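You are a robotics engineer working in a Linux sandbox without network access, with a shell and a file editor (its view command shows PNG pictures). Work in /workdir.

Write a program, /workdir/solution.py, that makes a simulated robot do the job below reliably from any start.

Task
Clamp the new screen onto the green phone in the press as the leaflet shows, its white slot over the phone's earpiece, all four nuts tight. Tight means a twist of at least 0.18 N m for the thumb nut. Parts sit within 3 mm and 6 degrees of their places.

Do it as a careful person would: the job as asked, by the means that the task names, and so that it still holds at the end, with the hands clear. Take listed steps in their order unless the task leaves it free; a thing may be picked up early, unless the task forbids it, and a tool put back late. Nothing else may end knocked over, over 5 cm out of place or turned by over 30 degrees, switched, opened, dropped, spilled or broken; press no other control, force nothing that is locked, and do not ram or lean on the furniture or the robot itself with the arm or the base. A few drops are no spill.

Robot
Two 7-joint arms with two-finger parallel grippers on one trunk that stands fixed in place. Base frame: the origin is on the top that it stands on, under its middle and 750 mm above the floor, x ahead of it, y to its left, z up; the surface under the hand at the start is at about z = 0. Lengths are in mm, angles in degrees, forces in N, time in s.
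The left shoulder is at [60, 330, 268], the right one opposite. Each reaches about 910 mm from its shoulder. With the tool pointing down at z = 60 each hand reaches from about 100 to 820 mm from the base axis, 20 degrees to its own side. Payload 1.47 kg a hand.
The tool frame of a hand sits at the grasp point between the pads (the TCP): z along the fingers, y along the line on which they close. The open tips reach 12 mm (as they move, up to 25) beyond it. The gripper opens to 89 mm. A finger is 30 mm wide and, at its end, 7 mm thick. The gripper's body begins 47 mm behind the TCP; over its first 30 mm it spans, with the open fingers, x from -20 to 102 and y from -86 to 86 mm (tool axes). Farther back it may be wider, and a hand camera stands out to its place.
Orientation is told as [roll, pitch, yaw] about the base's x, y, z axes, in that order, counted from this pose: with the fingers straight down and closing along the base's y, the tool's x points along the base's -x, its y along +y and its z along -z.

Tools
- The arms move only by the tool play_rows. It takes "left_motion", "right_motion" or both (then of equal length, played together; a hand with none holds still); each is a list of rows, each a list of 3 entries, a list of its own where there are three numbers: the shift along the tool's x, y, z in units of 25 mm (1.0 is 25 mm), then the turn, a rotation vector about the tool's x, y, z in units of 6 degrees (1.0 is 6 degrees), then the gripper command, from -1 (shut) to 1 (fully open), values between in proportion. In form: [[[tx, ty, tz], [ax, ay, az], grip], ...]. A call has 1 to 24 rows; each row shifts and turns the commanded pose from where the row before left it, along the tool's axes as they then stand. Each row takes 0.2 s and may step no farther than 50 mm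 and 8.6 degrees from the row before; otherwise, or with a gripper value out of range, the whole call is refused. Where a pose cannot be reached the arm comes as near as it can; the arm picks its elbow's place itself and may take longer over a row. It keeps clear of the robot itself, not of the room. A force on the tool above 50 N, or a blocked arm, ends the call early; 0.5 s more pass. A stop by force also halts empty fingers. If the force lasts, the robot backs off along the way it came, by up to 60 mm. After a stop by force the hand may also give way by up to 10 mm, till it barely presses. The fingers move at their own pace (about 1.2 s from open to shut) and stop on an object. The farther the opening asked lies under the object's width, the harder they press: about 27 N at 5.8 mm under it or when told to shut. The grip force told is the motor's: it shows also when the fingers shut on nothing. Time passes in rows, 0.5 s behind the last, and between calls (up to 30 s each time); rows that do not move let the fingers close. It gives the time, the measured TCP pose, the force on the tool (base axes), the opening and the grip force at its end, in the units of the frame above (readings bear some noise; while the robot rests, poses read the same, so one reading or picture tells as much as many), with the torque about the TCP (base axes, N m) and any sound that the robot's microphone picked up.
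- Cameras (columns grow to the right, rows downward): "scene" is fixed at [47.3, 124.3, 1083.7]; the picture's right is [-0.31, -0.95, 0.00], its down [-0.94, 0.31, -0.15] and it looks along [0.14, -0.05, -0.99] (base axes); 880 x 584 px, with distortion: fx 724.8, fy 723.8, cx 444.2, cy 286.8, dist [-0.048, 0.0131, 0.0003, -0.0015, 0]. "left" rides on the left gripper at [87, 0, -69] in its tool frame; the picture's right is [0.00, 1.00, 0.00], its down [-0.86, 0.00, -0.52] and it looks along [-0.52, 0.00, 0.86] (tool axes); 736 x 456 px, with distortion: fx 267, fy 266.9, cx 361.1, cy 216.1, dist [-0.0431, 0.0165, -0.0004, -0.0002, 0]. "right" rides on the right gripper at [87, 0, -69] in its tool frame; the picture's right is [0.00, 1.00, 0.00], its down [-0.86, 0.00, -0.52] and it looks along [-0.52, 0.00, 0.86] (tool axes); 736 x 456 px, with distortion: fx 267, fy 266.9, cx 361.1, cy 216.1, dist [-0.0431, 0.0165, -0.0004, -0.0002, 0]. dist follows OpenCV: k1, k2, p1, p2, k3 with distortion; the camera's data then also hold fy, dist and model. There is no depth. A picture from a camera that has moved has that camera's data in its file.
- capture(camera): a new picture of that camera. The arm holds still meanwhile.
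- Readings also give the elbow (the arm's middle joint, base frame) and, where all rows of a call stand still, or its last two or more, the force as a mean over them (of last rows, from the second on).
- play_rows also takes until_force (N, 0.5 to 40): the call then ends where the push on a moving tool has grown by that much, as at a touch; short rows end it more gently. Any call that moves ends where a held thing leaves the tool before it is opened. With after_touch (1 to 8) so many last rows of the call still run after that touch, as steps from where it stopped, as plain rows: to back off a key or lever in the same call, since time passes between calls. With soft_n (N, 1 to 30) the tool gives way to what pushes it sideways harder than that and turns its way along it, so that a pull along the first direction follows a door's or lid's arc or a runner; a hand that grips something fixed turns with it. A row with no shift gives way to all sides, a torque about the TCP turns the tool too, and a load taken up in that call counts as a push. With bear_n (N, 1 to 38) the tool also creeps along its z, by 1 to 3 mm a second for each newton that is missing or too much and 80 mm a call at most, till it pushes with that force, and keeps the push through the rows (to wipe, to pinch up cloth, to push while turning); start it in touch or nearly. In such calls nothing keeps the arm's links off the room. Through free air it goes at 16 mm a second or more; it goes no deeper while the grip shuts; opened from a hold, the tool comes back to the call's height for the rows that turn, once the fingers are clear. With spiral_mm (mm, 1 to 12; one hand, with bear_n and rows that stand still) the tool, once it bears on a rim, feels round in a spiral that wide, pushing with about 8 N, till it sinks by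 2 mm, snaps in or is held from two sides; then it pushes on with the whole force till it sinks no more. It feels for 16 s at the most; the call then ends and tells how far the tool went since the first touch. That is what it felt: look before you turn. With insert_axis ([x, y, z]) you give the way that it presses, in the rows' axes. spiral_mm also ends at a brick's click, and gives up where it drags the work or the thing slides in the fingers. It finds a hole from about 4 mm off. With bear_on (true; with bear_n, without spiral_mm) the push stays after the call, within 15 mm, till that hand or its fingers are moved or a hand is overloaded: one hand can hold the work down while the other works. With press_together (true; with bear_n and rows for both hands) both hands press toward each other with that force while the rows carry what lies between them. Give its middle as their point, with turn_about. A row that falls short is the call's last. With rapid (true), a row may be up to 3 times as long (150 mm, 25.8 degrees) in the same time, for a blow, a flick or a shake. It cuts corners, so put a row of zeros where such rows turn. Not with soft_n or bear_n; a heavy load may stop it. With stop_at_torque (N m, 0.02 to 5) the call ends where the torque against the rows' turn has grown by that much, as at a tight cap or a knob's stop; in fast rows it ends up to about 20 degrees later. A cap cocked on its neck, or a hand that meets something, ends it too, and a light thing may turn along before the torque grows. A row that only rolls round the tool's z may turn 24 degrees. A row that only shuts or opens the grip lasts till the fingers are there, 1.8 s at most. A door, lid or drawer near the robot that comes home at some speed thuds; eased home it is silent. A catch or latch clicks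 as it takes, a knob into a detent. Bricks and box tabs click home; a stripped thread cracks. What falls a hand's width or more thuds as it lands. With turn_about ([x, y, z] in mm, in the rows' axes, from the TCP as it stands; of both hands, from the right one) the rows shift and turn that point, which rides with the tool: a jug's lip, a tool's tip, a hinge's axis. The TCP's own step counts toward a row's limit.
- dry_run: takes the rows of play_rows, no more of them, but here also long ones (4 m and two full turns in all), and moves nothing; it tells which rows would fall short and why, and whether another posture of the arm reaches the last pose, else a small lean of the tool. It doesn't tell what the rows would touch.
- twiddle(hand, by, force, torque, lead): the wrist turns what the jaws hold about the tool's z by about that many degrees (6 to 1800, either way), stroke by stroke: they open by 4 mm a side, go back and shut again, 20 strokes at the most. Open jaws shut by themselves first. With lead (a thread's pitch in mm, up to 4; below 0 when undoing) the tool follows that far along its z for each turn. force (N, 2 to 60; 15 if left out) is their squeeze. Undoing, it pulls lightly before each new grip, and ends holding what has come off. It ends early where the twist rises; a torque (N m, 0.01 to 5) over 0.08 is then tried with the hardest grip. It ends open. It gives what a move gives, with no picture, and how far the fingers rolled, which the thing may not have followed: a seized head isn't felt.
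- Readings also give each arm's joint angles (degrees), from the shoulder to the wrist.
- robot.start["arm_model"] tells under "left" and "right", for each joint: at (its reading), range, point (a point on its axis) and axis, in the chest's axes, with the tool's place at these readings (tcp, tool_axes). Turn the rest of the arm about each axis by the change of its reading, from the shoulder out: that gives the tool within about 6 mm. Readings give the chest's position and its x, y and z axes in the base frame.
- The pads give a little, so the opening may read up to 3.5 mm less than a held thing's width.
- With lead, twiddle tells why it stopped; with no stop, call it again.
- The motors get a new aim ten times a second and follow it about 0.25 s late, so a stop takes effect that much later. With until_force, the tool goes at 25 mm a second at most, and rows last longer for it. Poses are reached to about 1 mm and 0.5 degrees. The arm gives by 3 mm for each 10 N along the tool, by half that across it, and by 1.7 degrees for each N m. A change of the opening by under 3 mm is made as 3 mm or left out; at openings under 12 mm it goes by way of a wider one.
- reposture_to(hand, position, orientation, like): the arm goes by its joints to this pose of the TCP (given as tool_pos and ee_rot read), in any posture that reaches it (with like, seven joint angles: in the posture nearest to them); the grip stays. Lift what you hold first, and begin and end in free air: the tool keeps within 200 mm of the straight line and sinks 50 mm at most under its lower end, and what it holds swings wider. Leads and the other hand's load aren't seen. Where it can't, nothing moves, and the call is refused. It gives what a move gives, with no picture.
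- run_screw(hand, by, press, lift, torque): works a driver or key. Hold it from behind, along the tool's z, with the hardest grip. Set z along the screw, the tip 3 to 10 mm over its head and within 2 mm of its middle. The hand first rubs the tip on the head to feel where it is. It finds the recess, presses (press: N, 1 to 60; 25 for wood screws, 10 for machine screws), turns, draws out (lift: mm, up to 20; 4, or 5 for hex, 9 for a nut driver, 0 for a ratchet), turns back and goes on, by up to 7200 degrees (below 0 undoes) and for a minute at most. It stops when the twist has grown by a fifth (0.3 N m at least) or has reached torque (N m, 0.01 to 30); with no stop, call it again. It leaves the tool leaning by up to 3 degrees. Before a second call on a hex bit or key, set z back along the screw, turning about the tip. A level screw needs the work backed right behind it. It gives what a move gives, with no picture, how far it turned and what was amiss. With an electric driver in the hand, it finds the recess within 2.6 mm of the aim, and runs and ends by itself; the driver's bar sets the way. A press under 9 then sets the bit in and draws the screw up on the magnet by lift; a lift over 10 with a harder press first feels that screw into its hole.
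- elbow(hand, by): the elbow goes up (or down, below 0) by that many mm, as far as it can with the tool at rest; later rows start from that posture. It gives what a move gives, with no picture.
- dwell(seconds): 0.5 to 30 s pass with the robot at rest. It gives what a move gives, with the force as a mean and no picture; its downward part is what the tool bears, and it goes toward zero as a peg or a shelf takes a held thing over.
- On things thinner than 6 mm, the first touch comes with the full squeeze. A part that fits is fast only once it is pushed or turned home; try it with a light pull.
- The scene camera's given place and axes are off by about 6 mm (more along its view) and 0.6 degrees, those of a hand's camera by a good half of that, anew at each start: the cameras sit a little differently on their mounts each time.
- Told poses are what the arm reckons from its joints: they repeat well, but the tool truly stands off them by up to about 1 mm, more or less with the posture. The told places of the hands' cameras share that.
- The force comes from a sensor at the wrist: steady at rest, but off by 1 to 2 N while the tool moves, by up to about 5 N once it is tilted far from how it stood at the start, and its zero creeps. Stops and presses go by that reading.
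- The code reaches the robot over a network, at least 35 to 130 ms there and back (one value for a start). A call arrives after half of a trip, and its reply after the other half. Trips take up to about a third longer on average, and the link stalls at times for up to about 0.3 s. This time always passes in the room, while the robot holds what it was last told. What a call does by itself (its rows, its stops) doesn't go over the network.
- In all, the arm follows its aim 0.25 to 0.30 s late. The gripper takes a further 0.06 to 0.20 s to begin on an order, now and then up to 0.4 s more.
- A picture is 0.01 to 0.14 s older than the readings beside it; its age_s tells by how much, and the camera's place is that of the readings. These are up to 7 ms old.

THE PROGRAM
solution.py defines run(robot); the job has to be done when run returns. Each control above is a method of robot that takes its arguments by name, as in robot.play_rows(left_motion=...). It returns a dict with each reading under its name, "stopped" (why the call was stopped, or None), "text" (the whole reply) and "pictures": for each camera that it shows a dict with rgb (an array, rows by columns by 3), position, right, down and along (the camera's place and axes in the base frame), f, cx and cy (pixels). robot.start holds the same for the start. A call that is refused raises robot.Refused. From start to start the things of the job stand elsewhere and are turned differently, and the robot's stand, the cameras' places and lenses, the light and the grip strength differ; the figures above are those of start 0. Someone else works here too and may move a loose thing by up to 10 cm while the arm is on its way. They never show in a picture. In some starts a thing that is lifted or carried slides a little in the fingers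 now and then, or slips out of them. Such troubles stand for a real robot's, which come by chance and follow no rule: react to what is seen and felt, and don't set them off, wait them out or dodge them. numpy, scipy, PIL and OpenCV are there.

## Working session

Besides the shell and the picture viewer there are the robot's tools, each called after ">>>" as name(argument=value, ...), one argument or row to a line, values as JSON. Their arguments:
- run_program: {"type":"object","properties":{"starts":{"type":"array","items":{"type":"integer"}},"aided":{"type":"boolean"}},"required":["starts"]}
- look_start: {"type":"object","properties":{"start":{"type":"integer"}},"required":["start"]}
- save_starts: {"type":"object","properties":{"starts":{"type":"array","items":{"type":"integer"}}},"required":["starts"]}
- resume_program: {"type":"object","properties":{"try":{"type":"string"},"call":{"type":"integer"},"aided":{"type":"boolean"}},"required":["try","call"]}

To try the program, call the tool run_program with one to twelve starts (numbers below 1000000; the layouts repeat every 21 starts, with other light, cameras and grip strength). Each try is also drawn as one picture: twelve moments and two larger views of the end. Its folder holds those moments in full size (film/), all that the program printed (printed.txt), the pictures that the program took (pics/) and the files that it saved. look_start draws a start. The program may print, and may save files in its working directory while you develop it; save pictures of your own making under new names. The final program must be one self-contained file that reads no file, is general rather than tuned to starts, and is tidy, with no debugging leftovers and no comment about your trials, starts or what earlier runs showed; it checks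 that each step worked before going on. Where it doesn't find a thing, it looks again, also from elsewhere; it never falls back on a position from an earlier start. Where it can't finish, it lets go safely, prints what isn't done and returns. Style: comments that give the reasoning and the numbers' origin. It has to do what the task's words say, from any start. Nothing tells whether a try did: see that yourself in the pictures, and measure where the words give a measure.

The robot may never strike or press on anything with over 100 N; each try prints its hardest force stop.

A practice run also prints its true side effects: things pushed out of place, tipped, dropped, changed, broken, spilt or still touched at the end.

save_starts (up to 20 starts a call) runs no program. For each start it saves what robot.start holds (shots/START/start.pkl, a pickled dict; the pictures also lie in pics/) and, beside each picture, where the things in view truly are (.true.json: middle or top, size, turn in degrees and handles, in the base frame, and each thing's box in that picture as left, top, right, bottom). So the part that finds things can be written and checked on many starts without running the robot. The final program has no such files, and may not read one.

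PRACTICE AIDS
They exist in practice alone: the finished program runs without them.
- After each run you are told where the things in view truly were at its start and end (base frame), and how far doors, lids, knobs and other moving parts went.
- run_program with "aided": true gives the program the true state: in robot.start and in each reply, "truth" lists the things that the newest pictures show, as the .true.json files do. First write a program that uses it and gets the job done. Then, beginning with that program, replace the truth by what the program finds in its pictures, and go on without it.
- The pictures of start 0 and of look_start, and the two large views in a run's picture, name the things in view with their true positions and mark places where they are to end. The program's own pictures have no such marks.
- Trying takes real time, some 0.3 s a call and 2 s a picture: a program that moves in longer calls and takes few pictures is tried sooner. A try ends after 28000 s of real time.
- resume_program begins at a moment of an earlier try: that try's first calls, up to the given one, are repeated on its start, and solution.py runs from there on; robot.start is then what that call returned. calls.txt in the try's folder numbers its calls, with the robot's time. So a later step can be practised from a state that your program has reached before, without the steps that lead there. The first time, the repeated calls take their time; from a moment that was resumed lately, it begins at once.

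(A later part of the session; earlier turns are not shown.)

>>> run_program(
  starts=[364,365,366,367,368,369],
)

```text
start 364: the program ran to its end; ended at 1200 s after 725 calls; force stops 0; side effects: none; picture: runs/062_start364/film.png
truly, at the start (base frame, mm): press base middle [357.0, 399.0, 32.0], turned -91.0 degrees; corner stop middle [285.0, 196.0, 10.0], turned 84.0 degrees; corner stop middle [222.0, 364.0, 10.0], turned 11.0 degrees; corner stop middle [230.0, 453.0, 10.0], turned 69.0 degrees; corner stop middle [437.0, 175.0, 10.0], turned -150.0 degrees; silicone pad middle [557.0, 59.0, 3.0], turned -66.0 degrees; screenless phone middle [113.0, 584.0, 4.0], turned -168.0 degrees; new screen middle [354.0, 580.0, 13.0], turned -90.0 degrees; press plate middle [454.0, 583.0, 5.0], turned -94.0 degrees; clamp bar middle [474.0, 383.0, 6.0], turned -172.0 degrees; clamp bar middle [150.0, 337.0, 6.0], turned 170.0 degrees; thick washer middle [242.0, 103.0, 12.0], turned -90.0 degrees; thick washer middle [292.0, 103.0, 12.0], turned -90.0 degrees; thick washer middle [342.0, 103.0, 12.0], turned -90.0 degrees; thick washer middle [392.0, 103.0, 12.0], turned -90.0 degrees; thumb nut middle [65.0, 106.0, 8.0], turned -40.0 degrees
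truly, at the end (base frame, mm): press base middle [357.0, 399.0, 32.0], turned -91.0 degrees; corner stop middle [388.0, 331.0, 24.0], turned -92.0 degrees; corner stop middle [391.0, 466.0, 24.0], turned -1.0 degrees; corner stop middle [326.0, 467.0, 24.0], turned 91.0 degrees; corner stop middle [323.0, 332.0, 24.0], turned 179.0 degrees; silicone pad middle [358.0, 399.0, 17.0], turned -91.0 degrees; screenless phone middle [357.0, 400.0, 24.0], turned 88.0 degrees; new screen middle [356.0, 400.0, 27.0], turned 88.0 degrees; press plate middle [358.0, 399.0, 33.0], turned -91.0 degrees; clamp bar middle [357.0, 439.0, 44.0], turned -91.0 degrees; clamp bar middle [356.0, 360.0, 44.0], turned 89.0 degrees; thick washer middle [404.0, 358.0, 52.0], turned -146.0 degrees; thick washer middle [405.0, 438.0, 52.0], turned -41.0 degrees; thick washer middle [310.0, 440.0, 52.0], turned -82.0 degrees; thick washer middle [308.0, 360.0, 52.0], turned 155.0 degrees; thumb nut middle [65.0, 106.0, 8.0], turned -40.0 degrees
The screen is clamped on the phone, and all four nuts are tight.

start 365: the program ran to its end; ended at 1724 s after 962 calls; force stops 0; side effects: none; picture: runs/062_start365/film.png
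truly, at the start (base frame, mm): press base middle [353.0, 287.0, 32.0], turned 96.0 degrees; corner stop middle [195.0, 55.0, 10.0], turned 76.0 degrees; corner stop middle [264.0, 126.0, 10.0], turned -166.0 degrees; corner stop middle [260.0, 463.0, 10.0], turned 73.0 degrees; corner stop middle [181.0, 346.0, 10.0], turned 135.0 degrees; silicone pad middle [456.0, 55.0, 3.0], turned -83.0 degrees; screenless phone middle [210.0, 584.0, 4.0], turned 55.0 degrees; new screen middle [354.0, 480.0, 13.0], turned -90.0 degrees; press plate middle [453.0, 505.0, 5.0], turned -64.0 degrees; clamp bar middle [125.0, 433.0, 6.0], turned -76.0 degrees; clamp bar middle [84.0, 213.0, 6.0], turned -108.0 degrees; thick washer middle [242.0, 3.0, 12.0], turned -90.0 degrees; thick washer middle [292.0, 3.0, 12.0], turned -90.0 degrees; thick washer middle [342.0, 3.0, 12.0], turned -90.0 degrees; thick washer middle [392.0, 3.0, 12.0], turned -90.0 degrees; thumb nut middle [333.0, -52.0, 8.0], turned 16.0 degrees
truly, at the end (base frame, mm): press base middle [353.0, 287.0, 32.0], turned 96.0 degrees; corner stop middle [392.0, 224.0, 24.0], turned -86.0 degrees; corner stop middle [327.0, 217.0, 24.0], turned -174.0 degrees; corner stop middle [378.0, 358.0, 24.0], turned 6.0 degrees; corner stop middle [313.0, 351.0, 24.0], turned 98.0 degrees; silicone pad middle [354.0, 287.0, 17.0], turned -84.0 degrees; screenless phone middle [353.0, 288.0, 24.0], turned -84.0 degrees; new screen middle [353.0, 288.0, 27.0], turned -84.0 degrees; press plate middle [354.0, 287.0, 33.0], turned -84.0 degrees; clamp bar middle [358.0, 247.0, 44.0], turned -84.0 degrees; clamp bar middle [349.0, 327.0, 44.0], turned -84.0 degrees; thick washer middle [301.0, 321.0, 52.0], turned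 -31.0 degrees; thick washer middle [405.0, 253.0, 52.0], turned -33.0 degrees; thick washer middle [396.0, 332.0, 52.0], turned -107.0 degrees; thick washer middle [310.0, 242.0, 52.0], turned 103.0 degrees; thumb nut middle [333.0, -52.0, 8.0], turned 16.0 degrees
The screen is clamped on the phone, and all four nuts are tight.

start 366: the program ran to its end; ended at 851 s after 528 calls; force stops 0; side effects: none; picture: runs/062_start366/film.png
truly, at the start (base frame, mm): press base middle [344.0, 258.0, 32.0], turned -91.0 degrees; corner stop middle [196.0, 163.0, 10.0], turned -136.0 degrees; corner stop middle [450.0, 246.0, 10.0], turned -70.0 degrees; corner stop middle [159.0, 299.0, 10.0], turned -76.0 degrees; corner stop middle [230.0, 226.0, 10.0], turned 7.0 degrees; silicone pad middle [506.0, -65.0, 3.0], turned -131.0 degrees; screenless phone middle [189.0, 500.0, 4.0], turned 115.0 degrees; new screen middle [354.0, 480.0, 13.0], turned -90.0 degrees; press plate middle [515.0, 549.0, 5.0], turned 157.0 degrees; clamp bar middle [422.0, 130.0, 6.0], turned -87.0 degrees; clamp bar middle [325.0, 62.0, 6.0], turned -87.0 degrees; thick washer middle [245.0, 3.0, 12.0], turned -87.0 degrees; thick washer middle [292.0, 3.0, 12.0], turned -90.0 degrees; thick washer middle [342.0, 3.0, 12.0], turned -90.0 degrees; thick washer middle [392.0, 3.0, 12.0], turned -90.0 degrees; thumb nut middle [222.0, -97.0, 8.0], turned -82.0 degrees
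truly, at the end (base frame, mm): press base middle [344.0, 258.0, 32.0], turned -91.0 degrees; corner stop middle [310.0, 191.0, 24.0], turned 178.0 degrees; corner stop middle [378.0, 325.0, 24.0], turned -1.0 degrees; corner stop middle [313.0, 326.0, 24.0], turned 90.0 degrees; corner stop middle [375.0, 190.0, 24.0], turned -92.0 degrees; silicone pad middle [343.0, 258.0, 17.0], turned -91.0 degrees; screenless phone middle [345.0, 258.0, 24.0], turned 89.0 degrees; press plate middle [345.0, 257.0, 33.0], turned 89.0 degrees; clamp bar middle [345.0, 297.0, 44.0], turned -91.0 degrees; clamp bar middle [344.0, 218.0, 44.0], turned -92.0 degrees; thick washer middle [295.0, 219.0, 52.0], turned 136.0 degrees; thick washer middle [297.0, 298.0, 52.0], turned -61.0 degrees; thick washer middle [393.0, 297.0, 52.0], turned -46.0 degrees; thick washer middle [392.0, 217.0, 52.0], turned 142.0 degrees; thumb nut middle [96.0, 41.0, 8.0], turned 138.0 degrees; thumb nut middle [222.0, -97.0, 8.0], turned -82.0 degrees
The screen is clamped on the phone, and all four nuts are tight.

start 367: the program ran to its end; ended at 1177 s after 688 calls; force stops 0; side effects: none; picture: runs/062_start367/film.png
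truly, at the start (base frame, mm): press base middle [346.0, 318.0, 32.0], turned -103.0 degrees; corner stop middle [172.0, 260.0, 10.0], turned 0.0 degrees; corner stop middle [164.0, 445.0, 10.0], turned 129.0 degrees; corner stop middle [157.0, 317.0, 10.0], turned -115.0 degrees; silicone pad middle [497.0, 42.0, 3.0], turned -24.0 degrees; screenless phone middle [265.0, 551.0, 4.0], turned -84.0 degrees; new screen middle [353.0, 526.0, 13.0], turned -88.0 degrees; press plate middle [449.0, 516.0, 5.0], turned -90.0 degrees; clamp bar middle [342.0, 168.0, 6.0], turned -87.0 degrees; clamp bar middle [340.0, 111.0, 6.0], turned -87.0 degrees; thick washer middle [242.0, 53.0, 12.0], turned -90.0 degrees; thick washer middle [292.0, 53.0, 12.0], turned -90.0 degrees; thick washer middle [342.0, 53.0, 12.0], turned -90.0 degrees; thick washer middle [392.0, 53.0, 12.0], turned -90.0 degrees; thumb nut middle [307.0, -26.0, 8.0], turned 120.0 degrees; thumb nut middle [200.0, -38.0, 8.0], turned -150.0 degrees
truly, at the end (base frame, mm): press base middle [345.0, 318.0, 32.0], turned -102.0 degrees; corner stop middle [363.0, 245.0, 24.0], turned -104.0 degrees; corner stop middle [391.0, 377.0, 24.0], turned -13.0 degrees; corner stop middle [299.0, 259.0, 24.0], turned 168.0 degrees; corner stop middle [328.0, 391.0, 24.0], turned 78.0 degrees; silicone pad middle [344.0, 317.0, 17.0], turned 78.0 degrees; screenless phone middle [346.0, 318.0, 24.0], turned -102.0 degrees; new screen middle [346.0, 318.0, 27.0], turned -102.0 degrees; press plate middle [346.0, 318.0, 33.0], turned -102.0 degrees; clamp bar middle [338.0, 279.0, 44.0], turned -102.0 degrees; clamp bar middle [355.0, 356.0, 44.0], turned -102.0 degrees; thick washer middle [384.0, 269.0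, 52.0], turned 149.0 degrees; thick washer middle [307.0, 367.0, 52.0], turned -65.0 degrees; thick washer middle [401.0, 346.0, 52.0], turned -162.0 degrees; thick washer middle [290.0, 289.0, 52.0], turned 113.0 degrees; thumb nut middle [307.0, -26.0, 8.0], turned 120.0 degrees
The screen is clamped on the phone, and all four nuts are tight.

start 368: the program ran to its end; ended at 970 s after 606 calls; force stops 0; side effects: none; picture: runs/062_start368/film.png
truly, at the start (base frame, mm): press base middle [321.0, 64.0, 32.0], turned 14.0 degrees; corner stop middle [248.0, -67.0, 10.0], turned -123.0 degrees; corner stop middle [136.0, -9.0, 10.0], turned 113.0 degrees; corner stop middle [161.0, -69.0, 10.0], turned -117.0 degrees; corner stop middle [136.0, 143.0, 10.0], turned 122.0 degrees; silicone pad middle [465.0, -142.0, 3.0], turned -93.0 degrees; screenless phone middle [187.0, 267.0, 4.0], turned -83.0 degrees; new screen middle [354.0, 280.0, 13.0], turned -90.0 degrees; press plate middle [458.0, 409.0, 5.0], turned -81.0 degrees; clamp bar middle [83.0, -153.0, 6.0], turned 105.0 degrees; clamp bar middle [344.0, -141.0, 6.0], turned -81.0 degrees; thick washer middle [242.0, -197.0, 12.0], turned -90.0 degrees; thick washer middle [292.0, -197.0, 12.0], turned -90.0 degrees; thick washer middle [342.0, -197.0, 12.0], turned -90.0 degrees; thick washer middle [392.0, -197.0, 12.0], turned -90.0 degrees; thumb nut middle [151.0, 60.0, 8.0], turned 49.0 degrees
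truly, at the end (base frame, mm): press base middle [321.0, 64.0, 32.0], turned 14.0 degrees; corner stop middle [264.0, 16.0, 24.0], turned -168.0 degrees; corner stop middle [379.0, 111.0, 24.0], turned 15.0 degrees; corner stop middle [394.0, 49.0, 24.0], turned -76.0 degrees; corner stop middle [248.0, 79.0, 24.0], turned 104.0 degrees; screenless phone middle [322.0, 63.0, 24.0], turned 14.0 degrees; press plate middle [321.0, 64.0, 33.0], turned -166.0 degrees; clamp bar middle [281.0, 54.0, 44.0], turned -166.0 degrees; clamp bar middle [360.0, 73.0, 44.0], turned 14.0 degrees; thick washer middle [371.0, 27.0, 52.0], turned -171.0 degrees; thick washer middle [294.0, 8.0, 52.0], turned -86.0 degrees; thick washer middle [348.0, 120.0, 52.0], turned -58.0 degrees; thick washer middle [271.0, 100.0, 52.0], turned -36.0 degrees; thumb nut middle [151.0, 60.0, 8.0], turned 49.0 degrees; thumb nut middle [341.0, -87.0, 8.0], turned 163.0 degrees; thumb nut middle [385.0, -305.0, 8.0], turned 123.0 degrees
The screen is clamped on the phone, and all four nuts are tight.

start 369: the program ran to its end; ended at 1456 s after 663 calls; force stops 0; side effects: none; picture: runs/062_start369/film.png
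truly, at the start (base frame, mm): press base middle [148.0, -111.0, 32.0], turned 175.0 degrees; corner stop middle [142.0, 21.0, 10.0], turned -75.0 degrees; corner stop middle [242.0, -351.0, 10.0], turned -24.0 degrees; corner stop middle [184.0, -262.0, 10.0], turned -96.0 degrees; corner stop middle [202.0, 6.0, 10.0], turned -114.0 degrees; silicone pad middle [464.0, -210.0, 3.0], turned -93.0 degrees; screenless phone middle [198.0, 213.0, 4.0], turned -85.0 degrees; new screen middle [354.0, 180.0, 13.0], turned -90.0 degrees; press plate middle [452.0, 125.0, 5.0], turned -76.0 degrees; clamp bar middle [351.0, -162.0, 6.0], turned -91.0 degrees; clamp bar middle [424.0, -96.0, 6.0], turned -106.0 degrees; thick washer middle [242.0, -297.0, 12.0], turned -90.0 degrees; thick washer middle [292.0, -297.0, 12.0], turned -90.0 degrees; thick washer middle [342.0, -297.0, 12.0], turned -90.0 degrees; thick washer middle [392.0, -297.0, 12.0], turned -90.0 degrees; thumb nut middle [389.0, -410.0, 8.0], turned 159.0 degrees
truly, at the end (base frame, mm): press base middle [148.0, -111.0, 32.0], turned 175.0 degrees; corner stop middle [212.0, -149.0, 24.0], turned -96.0 degrees; corner stop middle [78.0, -137.0, 24.0], turned 173.0 degrees; corner stop middle [84.0, -72.0, 24.0], turned 85.0 degrees; corner stop middle [218.0, -85.0, 24.0], turned -5.0 degrees; silicone pad middle [149.0, -111.0, 17.0], turned 174.0 degrees; screenless phone middle [148.0, -111.0, 24.0], turned -5.0 degrees; new screen middle [149.0, -111.0, 27.0], turned -5.0 degrees; press plate middle [148.0, -111.0, 33.0], turned 175.0 degrees; clamp bar middle [188.0, -113.0, 44.0], turned 174.0 degrees; clamp bar middle [109.0, -107.0, 44.0], turned 174.0 degrees; thick washer middle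 [192.0, -66.0, 52.0], turned -118.0 degrees; thick washer middle [174.0, -236.0, 2.0], turned 136.0 degrees; thick washer middle [183.0, -162.0, 52.0], turned -98.0 degrees; thick washer middle [113.0, -59.0, 52.0], turned -154.0 degrees; thumb nut middle [389.0, -410.0, 8.0], turned 159.0 degrees
Not done (the washer can be neither grasped nor slid clear): 1 washer to put on, 4 stop to make fast
```

```bash
cd /workdir; ls; ls dev | head -100; wc -l src/*.py; cp -r src bak/062 2>/dev/null; ls bak
```

```text
__pycache__
bak
dev
pics
runs
shots
show_truth.py
solution.py
src
start0
build.sh
cal.pkl
calls.py
cases.pkl
cases.py
core0.py
e1.py
e10.py
e11.py
e12.py
e13.py
e14.py
e2.py
e3.py
e4.py
e5.py
e6.py
e60.py
e61.py
e62.py
e63.py
e64.py
e65.py
e66.py
e67.py
e68.py
e69.py
e7.py
e8.py
e9.py
e_scr.py
e_stub.py
e_to.py
e_to2.py
e_up.py
found.pkl
inj.sh
lib.py
mk.sh
mlib.py
mount0.pkl
nt.sh
pics.py
replay.py
resume.py
sheet.py
stat.py
sub.py
sum.sh
t1.py
t10.py
t11.py
t12.py
t13.py
t14.py
t2.py
t20.py
t21.py
t22.py
t23.py
t24.py
t25.py
t26.py
t27.py
t28.py
t29.py
t3.py
t30.py
t31.py
t32.py
t33.py
t34.py
t35.py
t36.py
t37.py
t38.py
t39.py
t4.py
t40.py
t41.py
t42.py
t43.py
t44.py
t45.py
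t46.py
t47.py
t5.py
t50.py
t51.py
t6.py
t60.py
t61.py
t62.py
t63.py
t64.py
t65.py
t66.py
t67.py
t68.py
t69.py
   134 src/a_geometry.py
   188 src/b_shapes.py
   256 src/c_vision.py
   355 src/d_finding.py
   177 src/e_room.py
   304 src/f_arms.py
   310 src/g_plans.py
   341 src/h_bench.py
    94 src/i_planner.py
   207 src/j_errand.py
   314 src/k_job.py
  2680 total
025
027
028
033
035
038
040
041b
044
047
049
052
056
057
060
062
```

```bash
cd /workdir; cat dev/sum.sh; dev/sum.sh 062 40 369
```

```text
#!/bin/bash
# sum.sh RUN [n] : setbacks and last lines of each try of that run
for d in /workdir/runs/$1_start${3:-*}; do echo "== $(basename $d) $(tail -1 $d/calls.txt | cut -d' ' -f1-3) $(tail -1 $d/notes.txt) refused $(grep -c REFUSED $d/notes.txt) $(grep -o 'DONE\|GAVE UP' $d/notes.txt)"
awk '/ PLAN /{p=$3" "substr($4,1,1)} /SETBACK|LAY DOWN|SOUND|Error|REFOUND|50 N|blocked/{print "  ["p"] "$0}' $d/notes.txt | sed 's/SETBACK //; s/hand did not get where it should//; s/stopped in row//; s/; the commanded.*//; s/(left hand)//; s/(right hand)//' | cut -c1-125 | head -${2:-14}; done
== 062_start369 658 1456.0 s cpu 401 refused 5 GAVE UP
  [stop l] 105 there is no free way for the left hand
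  [washer l] 365 the washer slipped out of the fingers
  [washer l] 372 REFOUND washer [290 -172 0.00] 0.00 None 0.87 []
  [washer l] 388 the washer slipped out of the fingers
  [washer l] 400 REFOUND washer [174 -236 0.00] 0.00 None 0.93 []
  [washer r] 413 the washer slipped out of the fingers
  [washer r] 420 REFOUND washer [219 -76 33] 0.00 None 0.84 []
  [washer l] 460 the washer slipped out of the fingers
  [washer l] 467 REFOUND washer [192 -66 50] 0.00 2 0.79 []
  [washer l] 467 no hand can take the washer
  [washer l] 473 REFOUND washer [218 -76 33] 0.00 None 0.87 []
  [washer l] 488 REFOUND washer [184 -167 50] 0.00 None 0.66 []
  [washer l] 488 no hand can take the washer
  [washer l] 505 REFOUND washer [224 -66 23] 92 None 0.63 []
  [washer l] 520 REFOUND washer [228 -55 14.0] 0.00 None 0.78 []
  [washer l] 520 no hand can take the washer
  [washer l] 526 REFOUND washer [227 -56 14.7] 9.5 None 0.73 []
  [washer l] 541 REFOUND washer [228 -42 0.00] 0.00 None 0.83 []
  [washer l] 541 no hand can take the washer
  [washer l] 547 REFOUND washer [227 -42 0.00] 0.00 None 0.83 []
  [washer l] 562 REFOUND washer [238 0.72 0.00] 0.00 None 0.83 []
  [washer r] 578 the washer slipped out of the fingers
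  [washer r] 585 REFOUND washer [211 -10.2 0.00] 0.00 None 0.85 []
  [washer r] 607 no hand can take the washer
  [washer r] 614 REFOUND washer [174 -236 0.00] 0.00 None 0.85 []
  [washer r] 614 the washer can be neither grasped nor slid clear
  [washer r] 614 no hand can take the washer
  [washer r] 620 REFOUND washer [174 -236 0.00] 0.00 None 0.85 []
  [washer r] 620 the washer can be neither grasped nor slid clear
  [washer r] 620 no hand can take the washer
  [washer r] 626 REFOUND washer [174 -236 0.00] 0.00 None 0.85 []
  [washer r] 626 the washer can be neither grasped nor slid clear
  [washer r] 626 no hand can take the washer
  [washer r] 632 REFOUND washer [174 -236 0.00] 0.00 None 0.84 []
  [washer r] 632 the washer can be neither grasped nor slid clear
  [washer r] 632 no hand can take the washer
  [washer r] 638 REFOUND washer [174 -236 0.00] 0.00 None 0.88 []
  [washer r] 638 the washer can be neither grasped nor slid clear
  [washer r] 638 no hand can take the washer
  [washer r] 644 REFOUND washer [174 -236 0.00] 0.00 None 0.88 []
```

```bash
cd /workdir; dev/sum.sh 062 20 '36[4-8]'; cat src/k_job.py
```

```text
== 062_start364 725 1200.0 s cpu 195 refused 0 DONE
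  [washer l] 327 the washer slipped out of the fingers
  [washer l] 334 REFOUND washer [433 362 9.0] 88 None 0.67 []
  [washer l] 347 the washer slipped out of the fingers
  [washer l] 354 REFOUND washer [404 359 61] 37 None 0.80 []
  [washer l] 384 LAY DOWN [454 330 0.00]
  [washer l] 388 the washer is not where it was
  [washer l] 396 REFOUND washer [454 330 0.00] 0.00 None 0.81 []
  [washer l] 409 the washer slipped out of the fingers
  [washer l] 416 REFOUND washer [361 275 0.00] 0.00 None 0.90 []
  [washer l] 432 the washer slipped out of the fingers
  [washer l] 439 REFOUND washer [446 297 0.00] 0.00 None 0.85 []
  [washer l] 452 the washer slipped out of the fingers
  [washer l] 459 REFOUND washer [361 251 0.00] 0.00 None 0.84 []
  [washer l] 475 the washer slipped out of the fingers
  [washer l] 482 REFOUND washer [382 273 0.00] 0.00 None 0.91 []
  [washer l] 560 the washer slipped out of the fingers
  [washer l] 567 REFOUND washer [380 492 14.0] 0.00 None 0.87 []
  [washer l] 628 REFOUND washer [452 307 0.00] 0.00 None 0.84 []
  [washer l] 644 the washer slipped out of the fingers
  [washer l] 651 REFOUND washer [307 308 14.5] 27 None 0.68 []
== 062_start365 962 1724.2 s cpu 311 refused 0 DONE
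  [stop r] 75 the stop slipped out of the fingers
  [stop r] 82 REFOUND stop [386 151 0.00] 0.00 None 0.87 []
  [stop l] 121 the stop slipped out of the fingers
  [stop l] 128 REFOUND stop [348 383 10.5] 90 None 0.84 []
  [stop l] 175 the fingers did not get hold of the stop
  [stop l] 183 REFOUND stop [342 382 10.5] 90 None 0.73 []
  [stop l] 199 REFOUND stop [328 403 19.0] 180 None 0.78 []
  [stop l] 221 REFOUND stop [446 372 24] 90 None 0.69 []
  [stop l] 241 REFOUND stop [442 374 0.00] 0.00 None 0.73 []
  [washer l] 437 the washer slipped out of the fingers
  [washer l] 444 REFOUND washer [440 202 0.00] 0.00 None 0.88 []
  [washer l] 457 the washer slipped out of the fingers
  [washer l] 464 REFOUND washer [371 183 0.00] 0.00 None 0.92 []
  [washer l] 477 the washer slipped out of the fingers
  [washer l] 484 REFOUND washer [391 120 0.00] 0.00 None 0.87 []
  [washer l] 519 the washer slipped out of the fingers
  [washer l] 611 a washer is nowhere to be seen
  [washer r] 645 the washer slipped out of the fingers
  [washer r] 652 REFOUND washer [147 175 0.00] 0.00 None 0.94 []
  [washer r] 693 no hand can take the washer
== 062_start366 526 850.9 s cpu 121 refused 2 DONE
  [washer l] 306 the washer slipped out of the fingers
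  [washer l] 313 REFOUND washer [490 157 0.00] 0.00 None 0.86 []
  [washer l] 329 the washer slipped out of the fingers
  [washer l] 336 REFOUND washer [474 190 0.00] 0.00 None 0.90 []
  [washer l] 372 the washer slipped out of the fingers
  [washer l] 379 REFOUND washer [437 233 0.00] 0.00 None 0.83 []
  [washer l] 395 the washer slipped out of the fingers
  [washer l] 402 REFOUND washer [447 274 0.00] 0.00 None 0.86 []
  [washer r] 441 the washer slipped out of the fingers
  [washer r] 448 REFOUND washer [242 126 0.00] 0.00 None 0.85 []
  [washer r] 464 the washer slipped out of the fingers
  [washer r] 475 REFOUND washer [221 177 0.00] 0.00 None 0.81 []
== 062_start367 685 1176.5 s cpu 162 refused 3 DONE
  [stop r] 51 there is no free way for the right hand
  [washer l] 325 the washer slipped out of the fingers
  [washer l] 332 REFOUND washer [409 237 0.00] 0.00 None 0.83 []
  [washer l] 345 the washer slipped out of the fingers
  [washer l] 352 REFOUND washer [400 204 0.00] 0.00 None 0.82 []
  [washer l] 365 the washer slipped out of the fingers
  [washer l] 372 REFOUND washer [347 122 0.00] 0.00 None 0.84 []
  [washer l] 388 the washer slipped out of the fingers
  [washer l] 395 REFOUND washer [433 253 0.00] 0.00 None 0.84 []
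  [washer l] 408 the washer slipped out of the fingers
  [washer l] 415 REFOUND washer [309 142 0.00] 0.00 None 0.92 []
  [washer r] 512 LAY DOWN [436 270 0.00]
  [washer r] 516 the washer is not where it was
  [washer r] 528 REFOUND washer [436 269 0.00] 0.00 None 0.82 []
  [washer r] 585 LAY DOWN [430 248 0.00]
  [washer r] 589 the washer is not where it was
  [washer r] 597 REFOUND washer [429 248 0.00] 0.00 None 0.86 []
  [washer r] 611 LAY DOWN None
  [washer r] 615 the washer is not where it was
  [washer r] 623 REFOUND washer [429 248 0.00] 0.00 None 0.84 []
== 062_start368 606 969.5 s cpu 146 refused 0 DONE
  [phone r] 188 the right  ( 9 : the held thing left the tool; the c
  [phone r] 195 REFOUND phone [452 107 0.00] 0.00 None 0.85 []
  [plate l] 276 the left  ( 20 : the held thing left the tool; the co
  [plate l] 283 REFOUND plate [412 191 7.0] 10.4 None 0.76 []
  [washer l] 371 the washer slipped out of the fingers
  [washer l] 378 REFOUND washer [289 -106 0.00] 0.00 None 0.85 []
  [washer l] 413 the washer slipped out of the fingers
  [washer l] 420 REFOUND washer [378 -84 0.00] 0.00 None 0.85 []
  [washer l] 436 the washer slipped out of the fingers
  [washer l] 443 REFOUND washer [376 -84 0.00] 0.00 None 0.84 []
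  [washer l] 456 the washer slipped out of the fingers
  [washer l] 463 REFOUND washer [417 -75 0.00] 0.00 None 0.85 []
  [washer l] 479 the washer slipped out of the fingers
  [washer l] 486 REFOUND washer [396 -67 0.00] 0.00 None 0.87 []
  [washer l] 499 the washer slipped out of the fingers
  [washer l] 506 REFOUND washer [366 -31 0.00] 0.00 None 0.84 []
  [washer l] 522 the washer slipped out of the fingers
  [washer l] 529 REFOUND washer [371 28 50] 0.00 3 0.82 []


# --------------------------------------------------------------------------------------
# The screen, the nuts, and the job as a whole.
# --------------------------------------------------------------------------------------

# A nut's twist in N m. Running free it takes up to 0.05, and from SNUG on it clamps. The task asks for 0.18, and TIGHT
# is a good tenth more; much more can't be asked, as the pads of a weak grip slide from 2 x 0.5 x 16 N x 14 mm on.
SNUG, TIGHT, AMPLE = 0.09, 0.205, 0.3
# Two small circles and back to their middle.
RUB = (*disc(6, sides=10), *disc(6, sides=10), (0, 0), (0, 0), (0, 0))


def hover_over(bench, tools, opening, onward=np.eye(4)):
    """Takes the handiest arm to 40 mm behind one of these tool poses, from which it can also make the
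    onward motion; gives the arm and that pose."""
    offers = []
    for arm in bench.arms if len(tools) else ():
        postures, strains = arm.approaches(tools)
        moved, reached = arm.links.solve(onward @ tools, postures, 8)
        strains = np.maximum(strains, np.where(reached, arm.links.strain(moved, arm.strangers), np.inf))
        offers += [(strain + 2 * arm.parked + abs(posture[6] - arm.joints[6]) / 300, k, arm, posture)
                   for k, (posture, strain) in enumerate(zip(postures, strains)) if strain < np.inf]
    for _, k, arm, posture in sorted(offers, key=lambda offer: offer[0])[::2][:4]:
        with contextlib.suppress(OutOfReach):
            bench.use(arm)
            arm.set_opening(opening)
            arm.travel(backed(tools[k], 40), posture, bench.room())
            return arm, tools[k]
    raise OutOfReach('no hand gets there')


def drag(bench, part, spot, motion, then=()):
    """The fingertips bear on a part's top at a spot, and draw it through a level motion and then through
    some small shifts. It follows only roughly, and has to be looked for."""
    room, (gap, yaws) = Room(widen(bench.heights(part), 2 * (part.kind == 'washer'))), (30, (90, -90)) if part.kind in FLAT else (6, ROUND)
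    # A washer gets into nooks of the press that the fingers don't, but a corner of their tips is enough for it.
    washer, ahead = part.kind == 'washer', yaw_of((part if part.kind in FLAT else bench.press).pose)
    asides = list(itertools.product(range(-18, 19, 6), range(-12, 13, 6))) if washer else [(0, 0)]
    tools = np.array([upright(*spot[:2], ahead + yaw, spot[2]) @ DOWN @ shift(*aside, -tip_reach(gap)) for aside in asides for yaw in yaws])
    for share in (0, 0.1, 0.25, 0.5, 1):
        way = np.reshape([blend(tool, motion @ tool, share) for tool in tools], (-1, 4, 4))
        tools = tools[room.fits(way, gap, 0, tight=True) if washer else room.clearance(way, gap, closely=True) > -12]
    off = norm(tools[:, :2, 3] - spot[:2])
    arm, tool = hover_over(bench, tools[off < off.min(initial=np.inf) + 3], gap, motion)
    arm.attempt(raised(tool, -3), step=3, until_force=2)
    arm.press([arm.aim] * 4, 5)
    note('DRAG', part.kind, spot, place_of(motion @ tool) - place_of(tool), yaw_of(motion), untwist(inverse(tool) @ arm.pose)[2], truth(arm, part.kind))
    arm.press([blend(arm.aim, motion @ arm.aim, share) for share in np.linspace(0, 1, 24)], 5)
    if then:
        arm.press([arm.aim @ shift(*at) for at in then], 3)
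    note('dragged', place_of(arm.pose), arm.reading('wrist_force'), truth(arm, part.kind), truth(arm, 'screen'))
    arm.attempt(backed(arm.aim, 40))
    part.pose = motion @ part.pose
    bench.lose(part)


def slide_clear(bench, part):
    """A part that leans on something, or lies close by it, offers the pads too little of its sides.
    It is drawn onto bare wood, a flat one by its lower half."""
    corners = apply(part.pose, np.concatenate(SHAPES[part.kind].corners))
    spot = (*corners.mean(0)[:2], corners[:, 2].max())
    if part.kind in FLAT and not tipped(part.pose):
        spot = apply(part.pose, (*-unit(part.pose[2, :2]) * min(lean_of(part.pose), WIDTH[part.kind] / 5), HEIGHT[part.kind]))
    for slide in slides(part.kind, part.pose, bench.room(part))[:6]:
        with contextlib.suppress(OutOfReach):
            return drag(bench, part, spot, slide)
    raise Setback(f'the {part.kind} can be neither grasped nor slid clear')


def push_home(bench, part, goal):
    """Draws a part that lies askew on the stops over its seat, where it drops in. The fingertips take the end
    that is farther off, but stay within the stops, so as not to tip it up."""
    part.pushes += 1
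    level = upright(*place_of(part.pose)[:2], yaw_of(part.pose), goal[2, 3])
    end = max(((x, 0, 0) for x in (28, -28)), key=lambda end: norm(apply(goal, end) - apply(level, end)) + apply(part.pose, end)[2])
    spot = apply(part.pose, (apply(inverse(level) @ goal, end)[0], 0, HEIGHT[part.kind]))
    # The part lags behind the fingers by a tenth to a quarter.
    drag(bench, part, spot, blend(level, goal, 1.2) @ inverse(level), RUB)


def settle_screen(bench, screen):
    """The phone's rim leaves the screen half a millimetre a side, so it often lands with an edge on
    the rim. The fingertips bear lightly on it and rub it round in small circles till it has dropped in."""
    phone = bench.seated('phone')[0]
    glass = raised(phone.pose, HEIGHT['phone'])
    arm, on_glass = hover_over(bench, np.array([glass @ turn(z=yaw) @ DOWN @ shift(z=-tip_reach(30)) for yaw in (0, 180)]), 30)
    arm.move(raised(on_glass, 5))
    arm.press([arm.aim] * 6, 3)
    note('touch', untwist(inverse(on_glass) @ arm.pose)[2])
    for _ in range(2):
        arm.press([arm.aim @ shift(*at) for at in RUB], 3)
        note('rubbed', untwist(inverse(on_glass) @ arm.pose)[2])
    arm.attempt(backed(arm.aim, HOVER))
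    view = arm.look()
    bench.follow_press(view)
    goal = raised(phone.pose, SEATS['screen'][0][2] - SEATS['phone'][0][2])
    pose, agree = fit_edges('screen', goal, [view], bench.others(screen, phone), (1.5, 1.5, 1, 1, 1, 2), CLOSE)
    note('settled', untwist(inverse(goal) @ pose), agree, heading('screen', pose, [view]))
    if agree < 0.45 or apart(pose, goal)[0] > 3 or apart(pose, goal)[1] > 3 or heading('screen', pose, [view]) < -1:
        bench.lose(screen)
        raise Setback('the screen does not sit in the phone')
    screen.pose, screen.fast = goal, True


def catch_thread(arm, held):
    """Turns a nut that is held on its stud's end under a light push, and tells by a light pull whether it has caught."""
    nut, stroke = arm.aim @ held, 150
    back = max(stroke - arm.roll_left(), 0)
    angles = np.r_[np.linspace(0, back, int(back / 7.5) + 1), np.linspace(back, back - stroke, 21)]
    arm.press([nut @ turn(z=angle) @ inverse(held) for angle in angles], 2)
    seated = arm.aim
    caught = not arm.attempt(backed(seated, 5), step=0.7, until_force=6) and 'force' in (arm.readings['stopped'] or '')
    note('CATCH', back, bool(caught), (seated @ held)[2, 3], (arm.pose @ held)[2, 3], arm.reading('wrist_force'))
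    return caught and arm.attempt(seated)


def turn_nut(arm, most, torque, pace):
    """Turns the nut between the fingers down, stroke by stroke and at `pace` degrees a row, till its twist reaches
    the torque or by `most` degrees. Tells how far it turned, and whether the twist stopped it."""
    (x, y, z), turned, stopped = place_of(arm.aim), 0.0, None
    while not stopped and turned < most - 10:
        stroke = min(most - turned, 24 * pace, 170)
        arm.set_opening(WIDTH['nut'] + 10)
        # Near the wrist's limit the robot swings its elbow about instead, so a stroke ends well short of it.
        arm.roll(min(arm.roll_left() - stroke - 80, 0), 20)
        # The fingers follow the nut down its thread.
        arm.attempt(upright(x, y, yaw_of(arm.aim @ DOWN), z - turned * PITCH / 360) @ DOWN)
        slack = arm.reading('torque')[2]
        arm.set_opening(WIDTH['nut'] - 8)
        if abs(arm.opening - WIDTH['nut']) > 4.5:
            break
        # The stop goes by the torque's growth, so what the closing fingers twist the other way is made up for.
        start, against = arm.pose, max(slack - arm.reading('torque')[2], 0)
        stopped = arm.roll(stroke, pace, stop_at_torque=torque + against)
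        turned += untwist(inverse(start) @ arm.pose)[5] if stopped else stroke
        note('stroke', torque, turned, bool(stopped), arm.reading('torque')[2], arm.opening, arm.reading('wrist_force'), arm.pose[2, 3] - tip_reach(28), arm.joints[[2, 3, 6]])
    return turned, 'torque grew' in (stopped or '')


def tighten(bench, nut):
    """Turns a nut snug, or tight once all four are snug: clamped at one corner only, the stack would creep
    out sideways and wedge a stop up. It has proved tight once it takes the twist without turning to speak
    of, and only for as long as no other nut turns, which may ease it."""
    grips = np.array([upright(0, 0, yaw, TIPS['nut'] + 1.5) @ DOWN @ shift(z=-tip_reach(WIDTH['nut'])) for yaw in ROUND])
    tools = nut.pose @ grips
    arm, tool = hover_over(bench, tools[bench.room(nut).fits(tools, WIDTH['nut'], 6, tight=True)], WIDTH['nut'] + 12)
    grip, view, home = inverse(nut.pose) @ tool, arm.look(), SEATS['nut'][0][2]
    bench.follow_press(view)
    pose, agree = max((fit_edges('nut', raised(nut.pose, home + lift - nut.pose[2, 3]), [view], bench.others(nut), (1, 1, 2, 0, 0, 0), CLOSE)
                       for lift in (0, 3, 6)), key=lambda fit: fit[1])
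    note('NUT', nut.seat, untwist(inverse(nut.pose) @ pose)[:2], pose[2, 3], agree)
    aside = (place_of(pose) - place_of(nut.pose))[:2]
    if agree < 0.45 or norm(aside) > 5:
        bench.lose(nut)
        raise Setback('a nut is not on its stud')
    # Tightening drags the press about, and from this near the nut shows that more surely than the base does.
    if norm(aside) > 1.5:
        bench.move_press(shift(*aside) @ bench.press.pose)
    nut.pose = raised(nut.pose, max(pose[2, 3], home) - nut.pose[2, 3])
    arm.move(nut.pose @ grip, step=5, until_force=6)
    if nut.pose[2, 3] > home + THREAD - 2.5:
        arm.set_opening(WIDTH['nut'] - 8)
        catch_thread(arm, inverse(grip))
    final = all(other.snug for other in bench.seated('nut'))
    if final:
        # From snug to tight is about a third of a turn.
        turned, firm = turn_nut(arm, 360, TIGHT, 4)
        # A reserve of some 0.04 N m, as far as the pads hold: after a stop the wrist springs back a little.
        turn_nut(arm, 24 * firm, AMPLE, 3)
    else:
        # Up to two turns more than its height asks for, which is known to 2 mm.
        turned, firm = turn_nut(arm, (nut.pose[2, 3] - home) / PITCH * 360 + 720, SNUG, 7)
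    arm.set_opening(WIDTH['nut'] + 12)
    arm.attempt(backed(arm.aim, 40))
    for other in bench.seated('nut') if turned > 30 else ():
        other.fast = False
    nut.snug = firm and (turned > 30 or nut.pose[2, 3] < home + 4)
    if not nut.snug:
        raise Setback('a nut does not get tight on its washer')
    nut.fast = final and turned <= 30


def push_down(bench, stop):
    """The fingertips bear on a stop's socket, and tell by their height whether it is down on the base."""
    stop.pushes += 1
    if stop.pushes % 4 == 0:
        bench.lose(stop)
        raise Setback('a stop does not sit on its peg')
    # The tips keep to the socket's outer corner, clear of the stack.
    tools = np.array([stop.pose @ upright(3, 3, yaw, HEIGHT['stop']) @ DOWN @ shift(z=-tip_reach(6)) for yaw in ROUND])
    arm, tool = hover_over(bench, tools[bench.room(stop).fits(tools, 4, 1, tight=True)], 6)
    arm.attempt(raised(tool, -3), step=3, until_force=2)
    arm.press([arm.aim] * 10, 10 * (stop.pushes % 4))
    stop.fast = abs(arm.pose[2, 3] - tool[2, 3]) < 2
    note('PUSH DOWN', stop.seat, arm.pose[2, 3] - tool[2, 3], arm.reading('wrist_force'))
    arm.attempt(backed(arm.aim, 40))


def check_stops(bench):
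    """Nothing holds the stops down, so they are looked over once more when all else is done. Of one that
    sits right, 0.65 to 0.95 of the edges show in their places."""
    views = bench.look_around(place_of(bench.press.pose), height=130)
    for view in views:
        bench.follow_press(view)
    for stop in bench.seated('stop') if views else ():
        pose, agree = max((fit_edges('stop', raised(stop.pose, lift), views, bench.others(stop), (1.5, 1.5, 1.5, 2, 2, 2), CLOSE)
                           for lift in (0, 4, 8)), key=lambda fit: fit[1])
        note('STOP CHECK', stop.seat, untwist(inverse(stop.pose) @ pose), agree)
        stop.fast = stop.fast or agree > 0.6 and abs(pose[2, 3] - stop.pose[2, 3]) < 1.8 and lean_of(pose) < 4
    for stop in bench.seated('stop'):
        if not stop.fast:
            push_down(bench, stop)


class Job:
    """Goes by what the bench shows, so that after any setback it simply takes the next step again."""

    def __init__(self, robot):
        self.bench = Bench(robot)
        self.planner = Planner(self.bench)
        # The seats run round the press, so this order of the nuts is crosswise.
        self.crosswise = itertools.cycle((0, 2, 1, 3))

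    def undone(self):
        """What is left to do, in the leaflet's order, as (kind, whether it still has to be put on)."""
        for kind in SEATS:
            seated = self.bench.seated(kind)
            yield from [(kind, True)] * (KIT[kind] - len(seated))
            yield from ((kind, False) for part in seated if kind in ('screen', 'nut') and not part.fast)
        yield from (('stop', False) for stop in self.bench.seated('stop') if not stop.fast)

    def put_on(self, kind):
        if not self.bench.loose(kind):
            return self.bench.search(Part(kind, None))
        for part in self.bench.loose(kind):
            stubborn, part.stubborn, goal = part.stubborn, False, self.bench.goal_under(part)
            # The pads can hardly get at the screen's edges while it lies on the phone.
            if goal is not None and (stubborn or kind == 'screen' and part.pushes % 3 < 2):
                return push_home(self.bench, part, goal)
            if stubborn:
                return slide_clear(self.bench, part)
        plan = self.planner.choose(kind)
        if plan is None:
            # It may also lie otherwise than it seemed to.
            part.stubborn = True
            self.bench.lose(part)
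            raise Setback(f'no hand can take the {kind}')
        note('PLAN', plan.part.kind, plan.arm.side, place_of(plan.part.pose), plan.seat, plan.cost, lean_of(plan.part.pose @ plan.grasp.onset), lean_of(plan.goal @ plan.grasp.tool), plan.posture)
        was_propped = propped(kind, plan.part.pose)
        try:
            return Errand(self.planner, plan).run()
        except Setback:
            self.planner.failures[plan.key] += 1
            plan.part.stubborn = was_propped and propped(kind, plan.part.pose)
            raise

    def step(self):
        bench = self.bench
        note('SNAP', snap(bench))
        if bench.press is None:
            bench.first_survey()
        elif bench.lost:
            bench.search(bench.lost.pop())
        else:
            kind, missing = next(self.undone())
            if missing:
                self.put_on(kind)
            elif kind == 'screen':
                settle_screen(bench, bench.seated('screen')[0])
            elif kind == 'stop':
                check_stops(bench)
            else:
                nuts = {nut.seat: nut for nut in bench.seated('nut')}
                tighten(bench, next(nuts[seat] for seat in self.crosswise if not nuts[seat].fast))

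    def work(self):
        """Works till all is done, or till 45 steps in a row have brought it no nearer; tells the last trouble."""
        least, idle, trouble = np.inf, 0, None
        while any(self.undone()) and idle < 45:
            try:
                try:
                    self.step()
                except PressMoved:
                    self.bench.find_press()
                    raise
            except Setback as setback:
                note('SETBACK', setback)
                trouble, idle = setback, idle + 1
            left = sum(1 + missing for _, missing in self.undone())
            least, idle = min(left, least), 0 if left < least else idle + 1
        return trouble

    def clear_hands(self):
        for arm in sorted(self.bench.arms, key=lambda arm: arm.parked):
            if arm.reading('finger_force') > 5:
                arm.attempt(raised(arm.aim, -arm.aim[2, 3]), step=3, until_force=4)
                arm.set_opening(arm.opening + 10)
            with contextlib.suppress(OutOfReach):
                arm.park(self.bench.room())


def run(robot):
    job = Job(robot)
    try:
        trouble = job.work()
    except Exception as error:  # Whatever it is, the hands still have to let go and get clear.
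        note('Error', trace())
        trouble = error
    job.clear_hands()
    left = collections.Counter(f'{kind} {"to put on" if missing else "to make fast"}' for kind, missing in job.undone())
    print(f'Not done ({trouble}): ' + ', '.join(f'{count} {what}' for what, count in left.items()) if left
          else 'The screen is clamped on the phone, and all four nuts are tight.')
    note('DONE' if not left else 'GAVE UP')
```

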